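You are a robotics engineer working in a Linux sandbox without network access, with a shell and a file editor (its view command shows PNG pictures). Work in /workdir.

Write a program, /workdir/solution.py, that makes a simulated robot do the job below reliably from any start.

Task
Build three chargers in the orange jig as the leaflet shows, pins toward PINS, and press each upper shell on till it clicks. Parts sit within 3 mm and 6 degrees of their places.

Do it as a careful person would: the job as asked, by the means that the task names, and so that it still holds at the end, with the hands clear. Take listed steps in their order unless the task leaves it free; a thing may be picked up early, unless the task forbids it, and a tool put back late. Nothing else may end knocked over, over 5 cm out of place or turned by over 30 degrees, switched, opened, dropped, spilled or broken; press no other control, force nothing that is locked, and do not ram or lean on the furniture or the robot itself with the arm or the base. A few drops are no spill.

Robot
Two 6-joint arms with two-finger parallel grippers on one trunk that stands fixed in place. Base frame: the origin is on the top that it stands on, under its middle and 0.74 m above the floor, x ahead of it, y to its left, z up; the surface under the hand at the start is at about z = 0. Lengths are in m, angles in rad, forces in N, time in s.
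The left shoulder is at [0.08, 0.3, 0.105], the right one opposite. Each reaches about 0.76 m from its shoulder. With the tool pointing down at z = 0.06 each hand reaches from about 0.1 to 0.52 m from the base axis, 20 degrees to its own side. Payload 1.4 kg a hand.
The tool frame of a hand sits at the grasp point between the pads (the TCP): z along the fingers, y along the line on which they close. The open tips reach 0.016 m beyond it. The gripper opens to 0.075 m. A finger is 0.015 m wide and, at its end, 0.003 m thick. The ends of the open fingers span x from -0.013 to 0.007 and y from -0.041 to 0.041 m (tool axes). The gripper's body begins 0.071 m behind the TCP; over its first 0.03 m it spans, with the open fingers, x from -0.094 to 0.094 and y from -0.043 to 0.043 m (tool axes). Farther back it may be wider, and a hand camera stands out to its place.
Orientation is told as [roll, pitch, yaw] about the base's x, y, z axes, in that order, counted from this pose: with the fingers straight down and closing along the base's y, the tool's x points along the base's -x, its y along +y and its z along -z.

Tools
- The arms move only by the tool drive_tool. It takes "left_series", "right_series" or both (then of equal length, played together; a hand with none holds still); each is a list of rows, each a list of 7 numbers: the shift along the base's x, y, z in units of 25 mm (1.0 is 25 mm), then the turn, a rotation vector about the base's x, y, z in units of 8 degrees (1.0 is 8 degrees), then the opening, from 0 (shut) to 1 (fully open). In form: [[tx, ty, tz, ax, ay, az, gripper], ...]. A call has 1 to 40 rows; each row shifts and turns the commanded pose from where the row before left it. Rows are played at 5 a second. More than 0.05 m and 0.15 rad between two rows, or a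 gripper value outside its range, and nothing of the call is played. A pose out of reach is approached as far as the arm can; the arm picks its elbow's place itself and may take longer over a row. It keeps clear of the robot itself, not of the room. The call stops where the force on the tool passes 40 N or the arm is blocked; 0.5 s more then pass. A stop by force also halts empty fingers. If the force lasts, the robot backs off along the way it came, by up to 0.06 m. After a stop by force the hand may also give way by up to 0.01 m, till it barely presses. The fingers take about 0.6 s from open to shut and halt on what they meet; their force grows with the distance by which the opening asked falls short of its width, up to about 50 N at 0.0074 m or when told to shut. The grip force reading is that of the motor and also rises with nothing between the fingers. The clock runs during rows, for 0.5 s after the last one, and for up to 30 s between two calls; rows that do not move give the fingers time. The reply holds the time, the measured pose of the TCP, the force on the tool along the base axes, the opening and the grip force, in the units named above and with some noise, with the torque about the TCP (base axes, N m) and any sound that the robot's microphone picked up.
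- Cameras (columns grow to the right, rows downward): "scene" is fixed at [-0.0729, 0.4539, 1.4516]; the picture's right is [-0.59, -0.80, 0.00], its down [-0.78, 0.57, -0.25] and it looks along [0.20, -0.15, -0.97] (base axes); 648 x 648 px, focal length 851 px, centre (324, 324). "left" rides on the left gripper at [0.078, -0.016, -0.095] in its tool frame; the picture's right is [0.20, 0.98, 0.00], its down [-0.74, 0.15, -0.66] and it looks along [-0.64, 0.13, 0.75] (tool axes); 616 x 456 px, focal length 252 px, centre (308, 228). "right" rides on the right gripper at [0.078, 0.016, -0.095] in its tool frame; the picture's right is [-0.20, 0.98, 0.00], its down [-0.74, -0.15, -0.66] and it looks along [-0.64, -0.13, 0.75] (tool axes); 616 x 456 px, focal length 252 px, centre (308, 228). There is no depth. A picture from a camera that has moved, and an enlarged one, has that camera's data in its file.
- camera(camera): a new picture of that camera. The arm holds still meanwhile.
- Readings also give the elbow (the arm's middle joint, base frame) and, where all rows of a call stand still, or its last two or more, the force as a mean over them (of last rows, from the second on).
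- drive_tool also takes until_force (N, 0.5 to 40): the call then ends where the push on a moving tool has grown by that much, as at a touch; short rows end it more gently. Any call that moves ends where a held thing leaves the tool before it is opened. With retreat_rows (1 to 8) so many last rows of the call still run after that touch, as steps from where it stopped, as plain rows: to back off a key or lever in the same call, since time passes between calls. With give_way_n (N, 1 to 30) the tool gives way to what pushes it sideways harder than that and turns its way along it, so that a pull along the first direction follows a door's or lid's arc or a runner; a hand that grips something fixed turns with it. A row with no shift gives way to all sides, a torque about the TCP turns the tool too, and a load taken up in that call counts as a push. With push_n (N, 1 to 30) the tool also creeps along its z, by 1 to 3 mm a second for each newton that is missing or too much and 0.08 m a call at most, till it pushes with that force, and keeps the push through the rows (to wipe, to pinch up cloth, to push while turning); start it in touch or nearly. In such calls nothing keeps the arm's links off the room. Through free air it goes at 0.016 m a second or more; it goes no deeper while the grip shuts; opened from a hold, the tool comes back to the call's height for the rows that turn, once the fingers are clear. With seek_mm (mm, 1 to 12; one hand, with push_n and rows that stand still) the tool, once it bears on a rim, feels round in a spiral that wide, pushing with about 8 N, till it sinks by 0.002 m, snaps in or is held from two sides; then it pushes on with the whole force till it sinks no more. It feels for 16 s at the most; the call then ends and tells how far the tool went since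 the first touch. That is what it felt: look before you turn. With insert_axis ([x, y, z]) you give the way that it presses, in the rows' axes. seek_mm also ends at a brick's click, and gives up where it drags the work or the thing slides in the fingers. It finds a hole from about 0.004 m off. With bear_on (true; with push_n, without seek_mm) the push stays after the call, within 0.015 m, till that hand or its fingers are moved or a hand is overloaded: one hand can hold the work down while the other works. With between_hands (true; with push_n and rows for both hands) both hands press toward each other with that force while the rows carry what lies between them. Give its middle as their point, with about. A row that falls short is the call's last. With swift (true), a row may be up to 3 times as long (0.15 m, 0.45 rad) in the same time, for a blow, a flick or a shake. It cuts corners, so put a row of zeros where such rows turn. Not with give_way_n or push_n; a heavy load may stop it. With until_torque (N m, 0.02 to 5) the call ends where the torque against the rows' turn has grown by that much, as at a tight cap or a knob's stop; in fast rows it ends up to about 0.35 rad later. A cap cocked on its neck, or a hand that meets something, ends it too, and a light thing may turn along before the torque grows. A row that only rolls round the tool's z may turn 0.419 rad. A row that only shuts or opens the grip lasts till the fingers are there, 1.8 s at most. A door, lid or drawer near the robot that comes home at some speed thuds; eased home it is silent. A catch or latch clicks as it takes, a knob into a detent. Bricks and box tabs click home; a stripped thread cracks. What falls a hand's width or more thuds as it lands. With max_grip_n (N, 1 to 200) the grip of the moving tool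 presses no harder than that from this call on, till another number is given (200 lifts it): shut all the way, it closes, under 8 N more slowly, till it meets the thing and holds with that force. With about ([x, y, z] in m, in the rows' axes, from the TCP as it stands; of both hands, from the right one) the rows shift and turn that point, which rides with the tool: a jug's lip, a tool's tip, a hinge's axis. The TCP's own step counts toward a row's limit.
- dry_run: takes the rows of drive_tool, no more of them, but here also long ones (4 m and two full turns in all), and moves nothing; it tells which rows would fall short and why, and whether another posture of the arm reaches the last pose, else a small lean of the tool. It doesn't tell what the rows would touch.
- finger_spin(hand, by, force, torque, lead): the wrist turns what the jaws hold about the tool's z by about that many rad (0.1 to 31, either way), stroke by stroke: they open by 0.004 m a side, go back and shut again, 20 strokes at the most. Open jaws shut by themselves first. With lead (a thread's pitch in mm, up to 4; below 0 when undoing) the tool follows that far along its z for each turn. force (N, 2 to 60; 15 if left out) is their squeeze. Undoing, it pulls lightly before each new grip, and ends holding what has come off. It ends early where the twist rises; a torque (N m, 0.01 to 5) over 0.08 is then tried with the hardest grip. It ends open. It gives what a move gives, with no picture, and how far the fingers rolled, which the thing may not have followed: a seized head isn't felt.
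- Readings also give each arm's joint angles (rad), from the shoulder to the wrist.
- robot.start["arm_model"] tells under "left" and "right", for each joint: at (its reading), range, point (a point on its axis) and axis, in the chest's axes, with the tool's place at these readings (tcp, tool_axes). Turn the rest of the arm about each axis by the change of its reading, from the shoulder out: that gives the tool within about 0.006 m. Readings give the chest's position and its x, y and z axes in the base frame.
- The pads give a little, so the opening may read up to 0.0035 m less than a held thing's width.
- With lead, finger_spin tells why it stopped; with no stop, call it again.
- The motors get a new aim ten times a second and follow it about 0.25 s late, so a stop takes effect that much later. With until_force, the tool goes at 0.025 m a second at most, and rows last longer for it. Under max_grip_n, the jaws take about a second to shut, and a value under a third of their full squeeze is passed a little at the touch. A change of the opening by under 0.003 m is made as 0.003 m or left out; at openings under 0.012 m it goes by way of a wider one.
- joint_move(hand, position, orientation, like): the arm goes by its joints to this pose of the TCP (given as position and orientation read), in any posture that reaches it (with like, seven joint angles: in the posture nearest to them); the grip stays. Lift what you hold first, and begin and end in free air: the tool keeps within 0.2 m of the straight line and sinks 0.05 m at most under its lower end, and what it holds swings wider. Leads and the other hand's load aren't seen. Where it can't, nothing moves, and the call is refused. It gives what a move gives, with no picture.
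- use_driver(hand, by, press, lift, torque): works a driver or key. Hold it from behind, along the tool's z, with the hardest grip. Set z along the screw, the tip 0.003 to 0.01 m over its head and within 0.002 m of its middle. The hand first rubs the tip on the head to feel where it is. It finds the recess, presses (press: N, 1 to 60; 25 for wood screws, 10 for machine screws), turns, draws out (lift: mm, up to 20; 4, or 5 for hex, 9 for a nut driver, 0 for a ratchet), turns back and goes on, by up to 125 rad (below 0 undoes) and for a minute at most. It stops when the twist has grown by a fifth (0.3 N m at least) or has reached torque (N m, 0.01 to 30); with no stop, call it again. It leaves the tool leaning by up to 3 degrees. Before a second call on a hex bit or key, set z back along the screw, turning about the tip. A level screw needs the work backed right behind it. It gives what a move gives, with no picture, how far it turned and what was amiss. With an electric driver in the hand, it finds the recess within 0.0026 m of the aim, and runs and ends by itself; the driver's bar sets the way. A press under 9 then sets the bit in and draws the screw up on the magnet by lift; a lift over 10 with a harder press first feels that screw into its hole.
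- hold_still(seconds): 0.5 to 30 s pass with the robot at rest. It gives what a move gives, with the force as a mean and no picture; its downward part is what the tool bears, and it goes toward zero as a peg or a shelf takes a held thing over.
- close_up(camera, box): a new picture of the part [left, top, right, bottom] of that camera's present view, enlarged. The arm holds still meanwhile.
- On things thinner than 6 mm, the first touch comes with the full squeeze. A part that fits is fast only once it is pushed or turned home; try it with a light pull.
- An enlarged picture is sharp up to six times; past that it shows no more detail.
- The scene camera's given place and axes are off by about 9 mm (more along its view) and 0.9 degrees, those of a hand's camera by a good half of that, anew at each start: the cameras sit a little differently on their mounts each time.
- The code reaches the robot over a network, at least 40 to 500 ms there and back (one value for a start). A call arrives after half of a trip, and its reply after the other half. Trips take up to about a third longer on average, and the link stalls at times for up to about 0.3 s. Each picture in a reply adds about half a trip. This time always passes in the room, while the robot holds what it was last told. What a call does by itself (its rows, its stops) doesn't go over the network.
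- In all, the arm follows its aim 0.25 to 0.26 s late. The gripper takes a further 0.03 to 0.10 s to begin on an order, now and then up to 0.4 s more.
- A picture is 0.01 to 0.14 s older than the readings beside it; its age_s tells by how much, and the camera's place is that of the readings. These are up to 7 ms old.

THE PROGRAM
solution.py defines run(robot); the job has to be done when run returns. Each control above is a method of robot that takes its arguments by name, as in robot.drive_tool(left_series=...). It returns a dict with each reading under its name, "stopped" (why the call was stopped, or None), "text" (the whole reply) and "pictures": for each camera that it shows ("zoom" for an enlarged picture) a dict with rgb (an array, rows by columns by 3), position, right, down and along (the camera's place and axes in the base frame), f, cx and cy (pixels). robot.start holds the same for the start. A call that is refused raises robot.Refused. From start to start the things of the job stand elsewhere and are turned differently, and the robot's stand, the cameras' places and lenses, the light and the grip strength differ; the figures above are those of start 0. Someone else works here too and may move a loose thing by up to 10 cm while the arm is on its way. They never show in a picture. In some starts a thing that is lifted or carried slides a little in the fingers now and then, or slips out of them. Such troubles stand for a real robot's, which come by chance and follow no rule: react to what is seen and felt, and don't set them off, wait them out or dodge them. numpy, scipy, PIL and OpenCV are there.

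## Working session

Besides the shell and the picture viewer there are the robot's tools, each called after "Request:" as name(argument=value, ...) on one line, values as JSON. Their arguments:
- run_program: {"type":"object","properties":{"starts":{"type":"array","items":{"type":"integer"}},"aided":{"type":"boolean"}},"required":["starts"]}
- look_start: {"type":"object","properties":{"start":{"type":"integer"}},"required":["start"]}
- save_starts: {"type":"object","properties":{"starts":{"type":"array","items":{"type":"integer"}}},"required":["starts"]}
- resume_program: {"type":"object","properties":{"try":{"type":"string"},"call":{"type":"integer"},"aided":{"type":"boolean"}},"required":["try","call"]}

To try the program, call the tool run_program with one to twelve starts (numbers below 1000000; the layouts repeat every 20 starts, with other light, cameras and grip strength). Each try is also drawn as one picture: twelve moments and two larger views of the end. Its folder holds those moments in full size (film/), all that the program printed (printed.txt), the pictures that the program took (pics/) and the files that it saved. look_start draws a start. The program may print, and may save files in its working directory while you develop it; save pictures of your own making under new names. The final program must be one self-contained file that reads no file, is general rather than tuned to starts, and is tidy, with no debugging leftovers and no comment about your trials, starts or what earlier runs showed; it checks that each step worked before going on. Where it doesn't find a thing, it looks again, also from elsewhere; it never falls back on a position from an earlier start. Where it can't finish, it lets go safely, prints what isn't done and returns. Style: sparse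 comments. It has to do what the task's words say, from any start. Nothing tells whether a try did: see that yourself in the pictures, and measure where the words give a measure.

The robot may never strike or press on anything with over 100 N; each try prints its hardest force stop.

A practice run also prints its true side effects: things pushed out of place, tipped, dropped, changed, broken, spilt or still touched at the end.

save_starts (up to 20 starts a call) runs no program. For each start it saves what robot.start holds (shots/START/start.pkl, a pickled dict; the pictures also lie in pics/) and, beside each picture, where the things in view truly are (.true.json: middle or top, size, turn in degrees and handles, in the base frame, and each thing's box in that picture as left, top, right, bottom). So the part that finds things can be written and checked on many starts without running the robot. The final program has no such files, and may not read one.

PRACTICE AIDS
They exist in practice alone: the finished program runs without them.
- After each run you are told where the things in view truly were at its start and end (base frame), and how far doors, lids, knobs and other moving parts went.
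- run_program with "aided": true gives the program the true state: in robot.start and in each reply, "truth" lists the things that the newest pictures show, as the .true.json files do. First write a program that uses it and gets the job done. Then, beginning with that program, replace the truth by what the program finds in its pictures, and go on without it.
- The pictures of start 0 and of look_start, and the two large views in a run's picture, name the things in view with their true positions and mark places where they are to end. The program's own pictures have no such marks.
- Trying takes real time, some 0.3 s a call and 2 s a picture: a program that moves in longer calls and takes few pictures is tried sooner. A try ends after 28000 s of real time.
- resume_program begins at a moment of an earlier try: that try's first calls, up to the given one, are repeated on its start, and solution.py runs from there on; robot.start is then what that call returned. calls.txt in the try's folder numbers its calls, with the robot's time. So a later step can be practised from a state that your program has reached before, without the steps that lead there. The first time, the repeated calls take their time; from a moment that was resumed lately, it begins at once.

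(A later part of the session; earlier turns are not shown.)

```bash
cd /workdir; cat src/e_job.py
```

```text
# ---------------------------------------------------------------- the job

# How far a pose may be off in each of its six ways.
RESTING = (8, 8, 2.5, 0.012, 0.012, 0.1)
ASTRAY = (8, 8, 5, 0.02, 0.02, 0.1)
PLACED = (1, 1, 1, 0.015, 0.015, 0.02)
FIRM = (1, 0.5, 1, 0.006, 0.015, 0.008)
SLID = (3, 0.5, 3, 0.012, 0.05, 0.012)
ALL_ROUND = np.arange(12) * np.pi / 6
TIPS = flat(0, 0, FINGERTIP)


def hold(kind, turn, lean):
    """The tool's pose in the frame of a part that it grips."""
    tips = flat(*kind.tips, turn) @ pose((0, 0, 5 * abs(np.sin(lean))), (0, -lean, 0))
    return tips @ TIPS @ FINGERS_DOWN


def level(T, height):
    return flat(T[0, 3], T[1, 3], height, yaw_of(T))


def corners(thing, margin=0):
    return np.vstack([put(thing.at, thing.shape.pts) + d for d in box((-margin, margin), (-margin, margin), [0])])


def covers(thing, at):
    return (np.abs(put(inv(thing.at), at[:3, 3]) - thing.shape.centre)[:2] < thing.shape.size[:2] / 2 + 3).all()


def jig_guesses(view):
    """Where a jig-sized patch of orange shows, likeliest first."""
    x, y = np.meshgrid(np.arange(0, 640, 4.0), np.arange(-700, 700, 4.0), indexing="ij")
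    rgb, seen = view.colours(np.dstack([x, y, np.full_like(x, JIG_TOP)]))
    orange = (rgb[..., 0] > 1.4 * rgb[..., 1]) & (rgb[..., 0] > 1.6 * rgb[..., 2]) & (rgb[..., 0] > 40)
    votes = (seen * (1.0 * orange - greenish(rgb))).astype(np.float32)
    u, v = np.meshgrid(span(144, 4), span(144, 4), indexing="ij")
    yaws = span(np.pi / 2, 0.035)
    plates = [(abs(u * np.cos(a) + v * np.sin(a)) < 76) & (abs(v * np.cos(a) - u * np.sin(a)) < 118) for a in yaws]
    sums = np.array([cv2.filter2D(votes, -1, plate.astype(np.float32)) for plate in plates])
    sums[:, (x < 150) | (x > 480)] = 0
    for _ in range(2):
        k, i, j = np.unravel_index(sums.argmax(), sums.shape)
        if sums[k, i, j] > 600:
            yield flat(x[i, j], y[i, j], JIG_TOP, yaws[k])
        sums[:, np.hypot(x - x[i, j], y - y[i, j]) < 250] = 0


class Station:
    def __init__(self, robot):
        self.robot = robot
        self.arms = [Arm(robot, "left"), Arm(robot, "right")]
        self.active = None
        self.jig = None
        self.places = []
        self.loose = []
        self.bays = [{} for _ in BAYS]
        self.closed = set()

    def parts(self):
        return self.loose + [part for bay in self.bays for part in bay.values()]

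    def lacking(self, kind):
        return sum(part.kind is kind for part in self.parts()) < len(BAYS)

    def seat(self, kind, bay):
        shell = self.bays[bay].get(LOWER)
        return (shell.at if shell else self.jig.at @ flat(0, BAYS[bay], 0)) @ pose(kind.seat)

    # -- looking

    def lookout(self, arm, x, y, back=60):
        """A pose from which the hand's camera overlooks a place."""
        bearing = arm.bearing(flat(x, y, 0))
        radius = np.clip(np.hypot(x - arm.base[0], y - arm.base[1]) - back, 185, 360)
        return flat(*arm.base, bearing) @ flat(radius, 0, 135) @ FINGERS_DOWN

    def nearest(self, at):
        return min(self.arms, key=lambda arm: apart(pose(arm.base), at))

    def park(self, arm):
        arm.travel(self.lookout(arm, arm.base[0] + 100, 1.4 * arm.base[1]))

    def use(self, arm):
        if self.active not in (None, arm):
            self.park(self.active)
        self.active = arm
        return arm

    def look(self, arm, focus=None):
        view = arm.picture(focus)
        view.things += [self.jig] * (self.jig is not None) + self.parts()
        self.refresh(arm, view)
        return view

    def refresh(self, arm, view):
        view.things[0].at, view.camera = arm.tool(), arm.tool() @ arm.mount
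        if arm.held:
            arm.held.at = arm.tool() @ arm.grip

    def overlook(self, x, y):
        arm = self.use(self.nearest(flat(x, y, 0)))
        arm.travel(self.lookout(arm, x, y))
        return self.look(arm)

    def calibrate(self, arm):
        for x, y in ((400, 0), (100, 0.4), (300, -0.4), (300, 0.5)):
            arm.travel(self.lookout(arm, arm.base[0] + x, (1 + y) * arm.base[1]))
            if arm.calibrate():
                return self.park(arm)
        raise Trouble("the fingers don't show against the background")

    def first_sight(self, arm, jig, turns):
        """Fits the jig from a hand whose readings are not corrected yet."""
        self.use(arm).travel(self.lookout(arm, *jig.at[:2, 3], back=20))
        view = self.look(arm)
        steps = span(0.15, 0.015)
        swings = np.array([view.camera @ pose(turn=s) @ inv(view.camera) for s in box(steps, steps, [0])])
        ray = (jig.at - view.camera)[:3, 3]
        fits = []
        for turn in turns:
            groups = [np.concatenate([swings @ pose(far * ray) @ jig.at @ flat(0, 0, 0, turn + yaw)
                                      for yaw in span(0.11, 0.035)]) for far in (-0.06, 0, 0.06)]
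            fits.append(view.best_fit(jig, groups, (20, 20, 20, 0.1, 0.1, 0.1), blur=3))
        best = int(np.argmax([fit.evidence for fit in fits]))
        if fits[best].share < 0.6 or fits[best].count < 60:
            return False
        jig.at = jig.at @ flat(0, 0, 0, turns[best])
        arm.learn(jig.at, fits[best])
        return True

    def find_jig(self):
        views = itertools.chain([View(self.robot.camera(camera="scene")["pictures"]["scene"])],
                                (self.overlook(300, y) for y in (150, -150, 350, -350, 0)))
        for view in views:
            for at in jig_guesses(view):
                jig, near = Thing(jig_shape(), at), self.nearest(at)
                if self.first_sight(near, jig, (0, np.pi)):
                    self.jig = jig
                    self.first_sight(self.arms[near is self.arms[0]], jig, (0,))
                    self.places = [put(jig.at, (x, y, 0))[:2] for y in (300, -300, 200, -200, 420, -420, 0)
                                   for x in (-50, 90)]
                    return
        raise Trouble("the jig wasn't found")

    def floor_under(self, view, part):
        x, y = part.shape.size[:2] / 2 + 8
        around = [(u * x, v * y, 0) for u, v, _ in box(span(1, 0.25), span(1, 0.25), [0]) if max(abs(u), abs(v)) == 1]
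        rgb, seen = view.colours(put(level(part.at, 0), around))
        if covers(self.jig, part.at):
            return JIG_TOP
        return 0 if (greenish(rgb) & seen).sum() > 0.6 * seen.sum() else TRAY_FLOOR

    def facing(self, view, part, fit, slack, heading):
        """Of a fit and its reverse, the one nearer to a heading, unless the other looks clearly more like the part."""
        fits = [fit, view.fit(part, fit.at @ flat(0, 0, 0, np.pi), slack)]
        fits.sort(key=lambda f: -np.cos(yaw_of(f.at) - heading))
        return fits[int(view.unlikeness(part, fits[0].at) > 1.15 * view.unlikeness(part, fits[1].at))]

    def spot(self, view):
        """Notes the loose parts that a view shows, after a closer look at each."""
        guesses = []
        for kind in filter(self.lacking, STEPS):
            for at in view.patches(kind):
                if apart(at, self.jig.at) < 560 and not any(covers(other, at) for other in self.parts()):
                    part = Thing(kind.shape, at, kind)
                    fit = view.search(part, at, ASTRAY, 10, ALL_ROUND)
                    part.at = fit.at
                    if fit.share > 0.65 and view.unlikeness(part, fit.at) < 1.5 * kind.unlike:
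                        guesses.append((fit.evidence, part))
        tried = []
        for _, part in sorted(guesses, key=lambda guess: -guess[0]):
            rivals = self.parts() + [other for other in tried if other.kind is part.kind]
            if self.lacking(part.kind) and not any(covers(other, part.at) for other in rivals):
                tried.append(part)
                view = self.look(self.active, corners(part, 10))
                fit = view.search(part, part.at, ASTRAY, 8, ALL_ROUND)
                fit = self.facing(view, part, fit, ASTRAY, yaw_of(self.jig.at))
                if fit.share > 0.7 and fit.count >= 20 and view.unlikeness(part, fit.at) < part.kind.unlike:
                    part.at = fit.at
                    part.at = level(fit.at, self.floor_under(view, part))
                    self.loose.append(part)

    def stock(self, kind, near=None):
        """The loose parts of a kind; looks about, first near a place, while some are unknown."""
        if near is not None:
            self.spot(self.overlook(*near[:2, 3]))
            self.places.sort(key=lambda place: np.linalg.norm(place - near[:2, 3]))
        for _ in self.places:
            if not self.lacking(kind):
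                break
            self.places = self.places[1:] + self.places[:1]
            self.spot(self.overlook(*self.places[-1]))
        return [part for part in self.loose if part.kind is kind]

    def sight_jig(self, arm, view):
        fit = view.fit(self.jig, self.jig.at, (4, 4, 4, 0.015, 0.015, 0.015), (10, 5, 2))
        if fit.share < 0.7:
            fit = max(fit, view.search(self.jig, self.jig.at, (5, 5, 5, 0.02, 0.02, 0.02), 12), key=lambda f: f.share)
        if fit.share < 0.45:
            raise Trouble("the jig isn't where it was")
        arm.learn(self.jig.at, fit)
        self.refresh(arm, view)

    def sight_held(self, arm, view):
        """Checks how the part sits in the fingers, and follows it if it has slid."""
        part = arm.held
        fit = view.fit(part, part.at, FIRM, (4, 2))
        if fit.share > 0.7 and np.abs(put(fit.at - part.at, part.shape.pts)).max() < 0.4:
            return
        if fit.share < 0.75:
            about = pose(part.kind.tips)
            shifts = [pose(s) @ about for s in box(span(9, 1.5), [0], span(9, 1.5))]
            groups = [np.array([part.at @ s @ pose(turn=(0, tilt, 0)) @ inv(about) for s in shifts])
                      for tilt in span(0.5, 0.08)]
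            other = view.best_fit(part, groups, SLID, blur=3)
            fit = other if other.share > fit.share + 0.1 else fit
        if fit.share < 0.45:
            raise Trouble(f"the {part.kind.name} doesn't show in the fingers")
        part.at, arm.grip = fit.at, inv(arm.tool()) @ fit.at

    def sight_bay(self, arm, bay, part):
        """Looks at a bay and at the part that the hand holds or has let go there."""
        centre = self.jig.at @ flat(0, BAYS[bay], 0)
        view = self.look(arm, np.vstack([put(centre, box((-62, 62), (-30, 30), (0, 16))), corners(part)]))
        self.sight_jig(arm, view)
        if arm.held:
            self.sight_held(arm, view)
        shell = self.bays[bay].get(LOWER)
        if shell and part.kind is not UPPER:
            shell.at = view.fit(shell, centre, (0.3, 0.3, 0.05, 0.001, 0.001, 0.003), (3, 2)).at
        return view

    def sight_loose(self, arm, part):
        view = self.look(arm, corners(part, 15))
        fit = self.facing(view, part, view.search(part, part.at, RESTING, 14), RESTING, yaw_of(part.at))
        if fit.share < 0.6 or view.unlikeness(part, fit.at) > 1.4 * part.kind.unlike:
            raise Trouble(f"the {part.kind.name} isn't where it was")
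        if np.cos(yaw_of(fit.at) - yaw_of(part.at)) < 0:
            part.at = level(fit.at, part.at[2, 3])
            raise Replan
        arm.learn(level(fit.at, part.at[2, 3]), fit, slice(2, 3))
        part.at = level(arm.tool() @ arm.mount @ inv(view.camera) @ fit.at, part.at[2, 3])

    # -- planning

    def ways(self, kind, at, leans):
        """The arms and holds with which a part at a pose can be reached, the most upright first."""
        for lean, turn in itertools.product(leans, (0, np.pi)):
            for arm in sorted(self.arms, key=lambda a: apart(pose(a.base), at)):
                if apart(pose(arm.base), at) < 540 + 250 * lean and arm.reaches(at @ hold(kind, turn, lean)):
                    yield arm, hold(kind, turn, lean), lean

    def direct(self, kind, at, goal):
        return next((way for way in self.ways(kind, at, (0, 0.17)) if way[0].reaches(goal @ way[1])), None)

    def next_move(self, kind, parts, bays):
        plans = [[self.direct(kind, part.at, self.seat(kind, bay)) for bay in bays] for part in parts]
        cost = np.array([[(1000 * plan[2] if plan else 2000) + (apart(part.at, self.seat(kind, bay)) / 100) ** 2
                          for plan, bay in zip(row, bays)] for row, part in zip(plans, parts)])
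        i, j = min(zip(*linear_sum_assignment(cost)), key=lambda pair: cost[pair])
        return parts[i], bays[j], plans[i][j]

    def stopover(self, part, goal):
        """An arm, a hold and a bare place on the table from which the part can then be taken to its goal."""
        kind = part.kind
        ways = list(self.ways(kind, part.at, (0, 0.17, 0.3, 0.42)))
        length, breadth = kind.shape.size[:2] / 2 + (12, 18)
        room = box(np.linspace(-length, max(length, 37), 14), np.linspace(-breadth, breadth, 9), [0])
        for x, y in ((170, 0), (170, 130), (170, -130), (430, 0), (430, 150), (430, -150)):
            view = self.overlook(x, y)
            spots = [flat(x + u, y + v, 0, yaw) for u, v, yaw in box(span(40, 20), span(80, 20), span(1.6, 0.4))]
            for spot in sorted(spots, key=lambda s: abs(yaw_of(s)) + apart(s, flat(x, y, 0)) / 100):
                rgb, seen = view.colours(put(spot, room))
                if np.hypot(*spot[:2, 3]) > 155 and (greenish(rgb) & seen).all() and self.direct(kind, spot, goal):
                    for arm, grip, _ in ways:
                        if arm.reaches(spot @ grip):
                            return arm, grip, spot
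        raise Trouble(f"no way was found to bring the {kind.name} within reach")

    # -- handling

    def pick(self, arm, part, grip):
        kind = part.kind
        self.use(arm).open(kind.width + 16)
        rise = max(kind.shape.size[2], 20) + 12 - kind.tips[2]
        arm.travel(raised(part.at @ grip, rise))
        for _ in range(3):
            self.sight_loose(arm, part)
            miss = arm.miss(raised(part.at @ grip, rise), np.eye(4))
            if np.abs(miss * [1, 1, 1, 50, 50, 80]).max() < 5:
                break
            arm.go(raised(part.at @ grip, rise))
        arm.go(part.at @ grip, 5)
        arm.settle(part.at @ grip, TIPS, (0.6, 0.6, 1.3, 30, 30, 35), tries=4)
        if abs(arm.miss(part.at @ grip, TIPS)[2]) > 2.5:
            raise Trouble(f"the fingers didn't get down beside the {kind.name}")
        arm.open(0)
        if not kind.width - 4 < arm.width < kind.width + 2:
            raise Trouble(f"the fingers missed the {kind.name}")
        off = twist(grip @ inv(arm.tool()) @ part.at)
        arm.held, arm.grip = part, inv(grip) @ pose(off[:3] * [1, 0, 1], off[3:] * [0, 1, 0])
        self.sight_held(arm, self.look(arm, corners(part, 5)))

    def release(self, arm):
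        kind, arm.held = arm.held.kind, None
        arm.open(kind.width + 7)
        arm.go(raised(arm.tool(), 24), 5, free=False)

    def set_down(self, arm, spot):
        part = arm.held
        arm.travel(raised(spot, 14) @ inv(arm.grip))
        self.sight_held(arm, self.look(arm, corners(part, 5)))
        arm.go(raised(spot, -3) @ inv(arm.grip), 3, free=False)
        part.at = level(arm.tool() @ arm.grip, spot[2, 3])
        self.release(arm)

    def insert(self, arm, bay):
        part, kind = arm.held, arm.held.kind
        weights = np.array([1, 1, 0.5, 25, 25, max(25, kind.shape.size[0] / 2)]) / 0.7
        goal = lambda height, shift=(0, 0): self.seat(kind, bay) @ flat(*shift, height) @ inv(arm.grip)
        arm.clicked = False
        arm.travel(goal(kind.entry + 14))
        for shift in ((0, 0), (0, 0), (0.8, 0), (-0.8, 0), (0, 0.7), (0, -0.7)):
            self.sight_bay(arm, bay, part)
            arm.go(goal(kind.entry + 3, shift), 4)
            for _ in range(4):
                arm.settle(goal(kind.entry + 3, shift), arm.grip, weights)
                self.sight_bay(arm, bay, part)
                if np.linalg.norm(arm.miss(goal(kind.entry + 3, shift), arm.grip) * weights) < 1.3:
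                    break
            arm.nudge(goal(kind.entry - 2, shift), arm.grip, weights, free=False)
            arm.go(goal(-3, shift), 2.5, free=False)
            self.sight_bay(arm, bay, part)
            if self.seated(part, bay):
                break
            arm.go(goal(kind.entry + 8), 5, free=False)
        else:
            raise Trouble(f"the {kind.name} won't go into its seat")
        self.release(arm)
        view = self.sight_bay(arm, bay, part)
        fit = view.fit(part, self.seat(kind, bay), PLACED)
        part.at = fit.at
        if fit.share < 0.6 or not self.seated(part, bay):
            raise Trouble(f"the {kind.name} isn't seated")
        self.loose.remove(part)
        part.at, self.bays[bay][kind] = self.seat(kind, bay), part

    def close(self, arm, bay):
        part = self.bays[bay][UPPER]
        for x in (0, 0, 25, -25):
            over = self.seat(UPPER, bay) @ flat(x, 0, part.shape.size[2] + 6) @ TIPS @ FINGERS_DOWN
            arm.open(0)
            arm.go(over, 4)
            arm.settle(over, TIPS, (0.5, 0.5, 0.3, 20, 20, 5), tries=3)
            arm.press((12, 20, 25, 30))
            if arm.clicked:
                return self.closed.add(bay)
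        print(f"charger {bay + 1} didn't click")

    def seated(self, part, bay):
        off = np.abs(put(inv(self.seat(part.kind, bay)) @ part.at - np.eye(4), part.shape.pts)).max(0)
        return (off < (2.5, 2.5, 2.8)).all()

    def recover(self, part, home):
        """Puts back a part that is still in the fingers; else forgets where it was."""
        arm = self.active
        if arm.held and arm.width > part.kind.width - 4:
            return self.set_down(arm, home)
        arm.held = None
        arm.open(part.kind.width + 10)
        self.loose.remove(part)

    def fill(self, kind):
        near = None
        for _ in range(9):
            bays = [k for k, bay in enumerate(self.bays) if kind not in bay]
            if not bays:
                return
            parts = self.stock(kind, near)
            if not parts:
                break
            part, bay, plan = self.next_move(kind, parts, bays)
            home, near = part.at, None
            try:
                if plan:
                    self.pick(plan[0], part, plan[1])
                    self.insert(plan[0], bay)
                    if kind is UPPER:
                        self.close(plan[0], bay)
                else:
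                    arm, grip, spot = self.stopover(part, self.seat(kind, bay))
                    self.pick(arm, part, grip)
                    self.set_down(arm, spot)
            except Replan:
                continue
            except Trouble as trouble:
                print(f"{trouble}; trying again")
                near = self.active.tool()
                self.recover(part, home)
        raise Trouble(f"not every {kind.name} is in its place")

    def build(self):
        for arm in self.arms:
            self.calibrate(arm)
        self.find_jig()
        for kind in STEPS:
            self.fill(kind)


def run(robot):
    station = Station(robot)
    try:
        station.build()
    except Trouble as trouble:
        print("Not done:", trouble)
    station.use(None)
```

```bash
cd /workdir; cat ov.py; cat crop.py; cat tmp/seat.py; ls runs | tail -30; ls runs/019_start21 | head -20; ls runs/019_start21/pics | wc -l; df -h . | tail -1
```

```text
"""python ov.py run n [n...] : overlay of the fits of picture n -> tmp/ov.png"""
import sys, pickle, glob, json
from lib import *
from PIL import Image
np.set_printoptions(precision=2, suppress=True, linewidth=200)
KINDS = {k.name: k for k in STEPS}
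JIG = jig_shape()
class Run:
    def __init__(s, d):
        s.d = d if d.startswith("runs") else "runs/" + d
        s.rec = pickle.load(open(s.d + "/rec.pkl", "rb"))
    def raw(s, n):
        name, kw, rep = s.rec["calls"][n - 1]
        (key, p), = rep["pictures"].items()
        k = sum(1 for c in s.rec["calls"][:n - 1] if c[2]["pictures"])
        f = sorted((g for g in glob.glob(f"{s.d}/pics/*.png") if "/000_" not in g), key=lambda g: int(g.split("/")[-1].split("_")[0]))[k]
        return dict(p, rgb=np.array(Image.open(f).convert("RGB")))
    def thing(s, name, at, width):
        if name == "jig": return Thing(JIG, at)
        if name == "fingers": return Thing(finger_shape(width), at)
        return Thing(KINDS[name].shape, at, KINDS[name])
    def fits(s, n): return [f for f in s.rec["fits"] if f["n"] == n]
    def setup(s, f):
        t = s.thing(f["name"], f["was"], f["width"])
        v = View(s.raw(f["n"]), f["camera"], [s.thing(a, b, f["width"]) for a, b in f["things"]] + [t])
        return v, t
def draw(img, v, t, at, k):
    pts, normal, step, edge = v.edges(t, at)
    if not len(pts): return
    uv = v.project(put(at, pts)); off, q = v.hits(uv, normal, step, 3)
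    for p, n, o, qq in zip(uv, normal, off, q):
        good = ((qq > 0) & (np.abs(o) < 1.2)).any()
        c = (0, 255, 0) if good else (255, 0, 255) if qq[0] > 0 else (255, 0, 0)
        a = (p + 0.5) * k - 0.5; tng = np.array([-n[1], n[0]]) * 2
        cv2.line(img, tuple(np.rint((a - tng) * 16).astype(int)), tuple(np.rint((a + tng) * 16).astype(int)), c, 1, cv2.LINE_AA, 4)
if __name__ == "__main__":
    r = Run(sys.argv[1]); outs = []
    ns = [a for a in sys.argv[2:] if not a.startswith("-")]
    k = 2 if len(ns) == 1 else 1.25 if len(ns) <= 4 else 0.8
    for n in map(int, ns):
        img = cv2.resize(r.raw(n)["rgb"], None, fx=k, fy=k, interpolation=cv2.INTER_CUBIC)
        if "-r" not in sys.argv:
            for f in r.fits(n):
                v, t = r.setup(f); draw(img, v, t, f["at"], k)
        cv2.putText(img, str(n), (5, 18), 0, 0.6, (255, 255, 0), 2); outs.append(img)
    cols = 1 if len(outs) == 1 else 2 if len(outs) <= 4 else 3
    h, w = max(o.shape[0] for o in outs), max(o.shape[1] for o in outs)
    M = np.zeros((h * -(-len(outs) // cols), w * cols, 3), np.uint8)
    for i, o in enumerate(outs): M[i // cols * h:i // cols * h + o.shape[0], i % cols * w:i % cols * w + o.shape[1]] = o
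    Image.fromarray(M).save("tmp/ov.png")
"""python crop.py run:n[:r] ... : crops round the last-fitted part, with overlay unless :r -> tmp/ov.png"""
from ov import *
outs = []; S = 500 if len(sys.argv) > 3 else 740
for a in sys.argv[1:]:
    d, n, *flag = a.split(":"); r = Run(d); n = int(n)
    f = [f for f in r.fits(n) if f["name"] != "jig"][-1]; v, t = r.setup(f)
    uv = v.project(put(f["at"], t.shape.pts)); c = (uv.min(0) + uv.max(0)) / 2; h = np.ptp(uv, axis=0).max() / 2 * 1.15 + 12
    k = S / (2 * h); img = cv2.resize(r.raw(n)["rgb"], None, fx=k, fy=k, interpolation=cv2.INTER_CUBIC)
    if not flag: draw(img, v, t, f["at"], k)
    img = cv2.getRectSubPix(img, (S, S), tuple(map(float, c * k)))
    cv2.putText(img, a, (5, 18), 0, 0.5, (255, 255, 0), 1); outs.append(img)
cols = min(3, len(outs)); outs += [outs[0] * 0] * (-len(outs) % cols)
Image.fromarray(np.vstack([np.hstack(outs[i:i + cols]) for i in range(0, len(outs), cols)])).save("tmp/ov.png")
"""overlay at nominal seat: python tmp/seat.py run:n ..."""
import sys; sys.path.insert(0,'.')
from ov import *
outs=[]; S=740
for a in sys.argv[1:]:
    d,n=a.split(":")[:2]; r=Run(d); n=int(n)
    f=[f for f in r.fits(n) if f["name"]!="jig"][-1]; v,t=r.setup(f)
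    sh=[g for g in r.fits(n) if g["name"]=="lower shell"][0]["at"]
    at=sh@pose(t.kind.seat) if a.count(":")==1 else f["at"]
    uv=v.project(put(at,t.shape.pts)); c=(uv.min(0)+uv.max(0))/2; h=np.ptp(uv,axis=0).max()/2*1.1+12
    k=S/(2*h); img=cv2.resize(r.raw(n)["rgb"],None,fx=k,fy=k,interpolation=cv2.INTER_CUBIC)
    draw(img,v,t,at,k)
    outs.append(cv2.getRectSubPix(img,(S,S),tuple(map(float,c*k))))
Image.fromarray(np.hstack(outs)).save("tmp/ov.png")
012_start46
013_start27
013_start28
013_start29
013_start30
013_start45
013_start46
014_start27
014_start28
014_start29
014_start32
014_start45
014_start46
015_start29
015_start47
016_start47
017_start47
018_start47
019_start20
019_start21
019_start23
019_start24
019_start25
019_start29
019_start31
019_start32
019_start34
019_start36
019_start38
019_start39
calls.txt
film
film.png
log.txt
pics
printed.txt
rec.pkl
solution.py
380
/dev/vda        252G  4.8G   77G   6% /
```

```bash
cd /workdir; for s in 21 23 25 32 36 38 20 29 31; do echo "== $s"; grep -E "shield" runs/019_start$s/log.txt | grep -E "bay |PRINT|INSERT" | awk '{ $2=""; print }' | cut -c1-130 | tail -14 | head -0; grep -A3 -E "RELEASE" runs/019_start$s/log.txt | head -0; grep -B1 SEATED runs/019_start$s/log.txt | grep -A1 "shield" | grep -v "^--" | grep SEATED | cut -c1-100 | head -8; done
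```

```text
== 21
 419   1298   SEATED True 1.1 0.4 -1.6 -4 -7 -7
 422   1304   SEATED True 0.3 0.5 -0.8 2 -9 -6
 469   1424   SEATED True -0.6 -0.3 -1.2 -4 8 6
 472   1430   SEATED True -1.0 -0.3 -0.9 1 -9 8
 518   1542   SEATED True 0.8 -0.4 -1.3 -4 -0 -1
== 23
 405   1188   SEATED True 1.7 0.3 -1.2 -1 -20 -6
 408   1194   SEATED True -1.7 -0.4 2.3 13 16 -1
 444   1274   SEATED True -0.4 -0.3 -1.0 -1 2 2
 447   1279   SEATED False -2.9 -0.7 1.6 5 8 3
== 25
 419   1248   SEATED True -0.4 0.5 -1.1 -4 -3 10
 422   1255   SEATED True -1.9 0.7 1.3 -14 2 2
 450   1316   SEATED False 0.1 0.7 6.4 7 -7 5
 463   1338   SEATED True -0.8 -0.4 -1.3 -1 1 3
 466   1343   SEATED True -0.3 -0.4 -1.0 -0 -9 -2
 486   1391   SEATED True -2.0 -0.2 -1.0 -1 -1 1
 489   1398   SEATED False -2.3 0.0 -1.0 6 -13 -14
== 32
 439   1285   SEATED True 0.9 -0.3 -1.4 2 -2 -1
 442   1292   SEATED True -1.5 0.4 2.4 -8 10 -1
 479   1364   SEATED True -0.3 0.0 -1.1 6 10 0
 482   1370   SEATED False -2.4 0.6 2.0 8 13 -12
 570   1575   SEATED False 1.9 -1.0 13.0 18 -17 -15
 604   1666   SEATED False -13.5 -1.5 15.2 -15 120 0
 638   1751   SEATED False -9.6 -1.4 14.8 0 41 -4
 672   1828   SEATED False -5.8 -0.7 15.0 8 21 -12
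== 36
 420   1095   SEATED True 0.8 0.5 -1.0 -7 -4 6
 423   1101   SEATED False -2.5 -0.4 2.8 11 18 6
 484   1242   SEATED False 2.9 -0.5 0.4 -6 -30 -4
 491   1256   SEATED True 1.5 0.0 0.3 -1 -4 4
 494   1260   SEATED True -1.6 -0.8 0.7 4 8 5
 604   1496   SEATED True 1.7 -0.3 -1.2 -3 -4 1
 607   1501   SEATED True -0.9 -0.6 2.1 7 16 2
== 38
 380   1052   SEATED False 1.9 1.5 3.3 9 -4 -7
 390   1072   SEATED True 0.8 0.3 -1.2 2 -4 1
 393   1078   SEATED True -1.3 0.5 2.1 -8 5 -2
 427   1149   SEATED True -0.4 -0.4 -1.5 5 -11 8
 430   1156   SEATED False -2.8 0.3 2.0 -8 1 -2
 518   1376   SEATED False 0.7 -0.0 15.1 18 -5 -7
 552   1463   SEATED False 0.8 1.1 15.1 16 -3 19
 586   1554   SEATED False 1.4 1.4 15.1 10 -4 -4
== 20
 375   1074   SEATED True 1.2 0.3 -1.3 2 -4 -2
 378   1080   SEATED True 0.1 -0.1 -0.4 0 1 2
 422   1196   SEATED True 0.6 -0.6 -1.5 -1 -3 -2
 425   1202   SEATED True -1.5 -1.3 1.1 13 7 5
 456   1292   SEATED True 0.1 0.2 -1.5 -3 -7 -0
 459   1298   SEATED True -0.6 0.1 -0.7 2 -9 2
== 29
 366   1040   SEATED True 0.9 -0.0 -0.9 0 -5 -2
 369   1046   SEATED True -0.3 0.4 1.2 1 2 -6
 390   1097   SEATED True 0.9 0.2 -1.1 2 1 1
 393   1102   SEATED True -0.5 0.5 1.1 1 0 -3
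 444   1234   SEATED True 0.1 0.3 -0.7 -3 3 4
 447   1240   SEATED True -0.4 0.6 -0.9 -2 -15 16
== 31
 382   1173   SEATED False 2.8 0.6 -0.9 0 -11 -1
 390   1191   SEATED True 1.4 -0.5 -0.8 -5 -2 0
 393   1197   SEATED True 0.3 -0.2 -1.0 4 -4 3
 440   1319   SEATED True 2.2 -0.5 0.0 -3 -12 -0
 443   1324   SEATED True 1.2 -0.3 -0.6 -0 -10 9
 487   1428   SEATED True 1.4 -0.6 -1.2 -2 -3 1
 490   1434   SEATED True -0.8 -1.4 1.6 10 12 5
```

```bash
cd /workdir; python crop.py 019_start36:423 019_start36:423:r 019_start36:420 019_start21:422 019_start21:422:r 019_start21:419
```

```text
(no output)
```

View /workdir/tmp/ov.png

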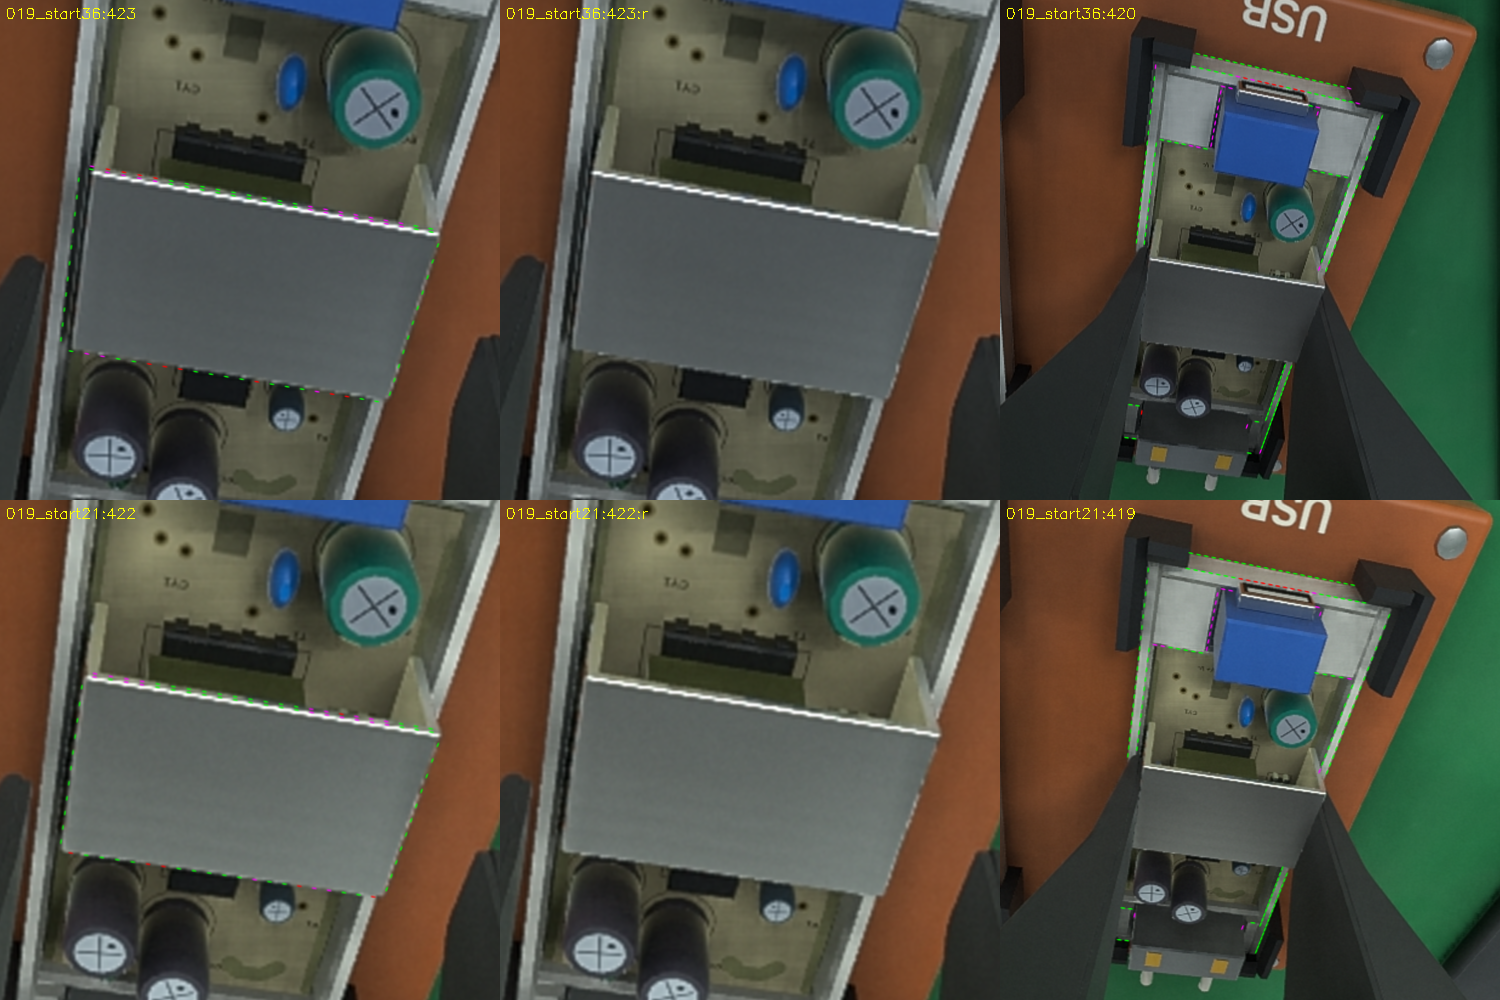

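```bash
cd /workdir; cat runs/019_start31/printed.txt | cut -c1-400; grep -nE "PICK|INSERT|SEATED|PRINT|TEXT|PRESSED|CLOSE" runs/019_start31/log.txt | awk '{$3=""; print}' | cut -c1-150 | tail -62
```

```text
the pin block isn't where it was; trying again
real 1862 s, cpu 56 s
601: 245  SEATED True 1.6 -0.3 0.6 -2 -34 -3
606: 249  PICK right pin block[ 276.46 -153.39 4. ]
614: 253  PRINT the pin block isn't where it was; trying again
641: 259  PICK left pin block[281.09 -79.07 4. ]
663: 273  INSERT left 2
685: 284  SEATED True 0.7 -0.2 0.2 0 -2 3
693: 287  SEATED True 1.8 -0.4 0.0 -4 -37 2
695: 287  PICK left port block[366.36 523.65 4. ]
712: 295  INSERT left 1
729: 302  SEATED False 2.3 -0.9 5.0 0 -9 -1
754: 314  SEATED True -0.8 -0.4 0.6 -3 -11 -1
762: 317  SEATED True -0.6 0.0 0.4 7 -3 -4
764: 317  PICK left port block[351.1 450.59 4. ]
781: 325  INSERT left 2
799: 333  SEATED True -0.5 -0.5 0.7 3 1 -4
807: 336  SEATED True 0.1 -0.1 0.3 6 -2 -2
809: 336  PICK left port block[386.52 599.54 4. ]
828: 347  INSERT left 0
853: 359  SEATED True -0.5 0.1 0.9 4 -4 4
861: 362  SEATED True -0.1 0.6 0.6 9 1 4
863: 362  PICK left heat shield[383.53 -20.8 4. ]
878: 372  INSERT left 0
900: 382  SEATED False 2.8 0.6 -0.9 0 -11 -1
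920: 390  SEATED True 1.4 -0.5 -0.8 -5 -2 0
928: 393  SEATED True 0.3 -0.2 -1.0 4 -4 3
933: 397  PICK right heat shield[ 352.54 -169.77 4. ]
960: 411  PICK left heat shield[171.04 130.7 0. ]
976: 423  INSERT left 1
1007: 440  SEATED True 2.2 -0.5 0.0 -3 -12 -0
1015: 443  SEATED True 1.2 -0.3 -0.6 -0 -10 9
1020: 447  PICK right heat shield[370.44 -92.53 4. ]
1048: 462  PICK left heat shield[172.02 131.23 0. ]
1064: 474  INSERT left 2
1088: 487  SEATED True 1.4 -0.6 -1.2 -2 -3 1
1096: 490  SEATED True -0.8 -1.4 1.6 10 12 5
1120: 501  PICK left upper shell[216.93 22.96 4. ]
1139: 512  INSERT left 0
1154: 519  SEATED False -1.0 -0.1 4.8 -3 104 3
1191: 544  SEATED False -1.0 0.5 5.2 -0 108 4
1209: 555  SEATED False 3.2 0.9 3.8 -0 -24 2
1228: 567  SEATED True 0.0 0.2 0.2 2 -6 -0
1235: 570  SEATED True 0.1 0.1 0.2 -2 -0 3
1236: 570  CLOSE left 0
1241: 576  TEXT ['heard: snap'] None
1242: 578  PRESSED True [304.24 329.97 69.67]
1244: 578  PICK left upper shell[200.67 -58.53 4. ]
1263: 588  INSERT left 1
1293: 606  SEATED False -1.2 -0.4 1.9 5 48 5
1319: 619  SEATED False -0.7 -0.2 1.9 7 52 3
1337: 630  SEATED False 2.3 0.3 3.1 4 -37 -0
1352: 638  SEATED True -0.2 0.1 0.2 1 -0 -3
1359: 641  SEATED True -0.1 0.1 0.1 -1 1 -4
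1360: 641  CLOSE left 1
1363: 645  TEXT ['heard: snap'] None
1364: 647  PRESSED True [303.82 250.25 69.74]
1366: 647  PICK left upper shell[ 184.31 -133.07 4. ]
1387: 659  INSERT left 2
1416: 679  SEATED True -0.2 -0.2 0.1 -1 0 -0
1423: 682  SEATED True -0.1 -0.1 0.3 1 2 -1
1424: 682  CLOSE left 2
1428: 687  TEXT ['heard: snap'] None
1429: 689  PRESSED True [299.03 171.35 68.83]
```

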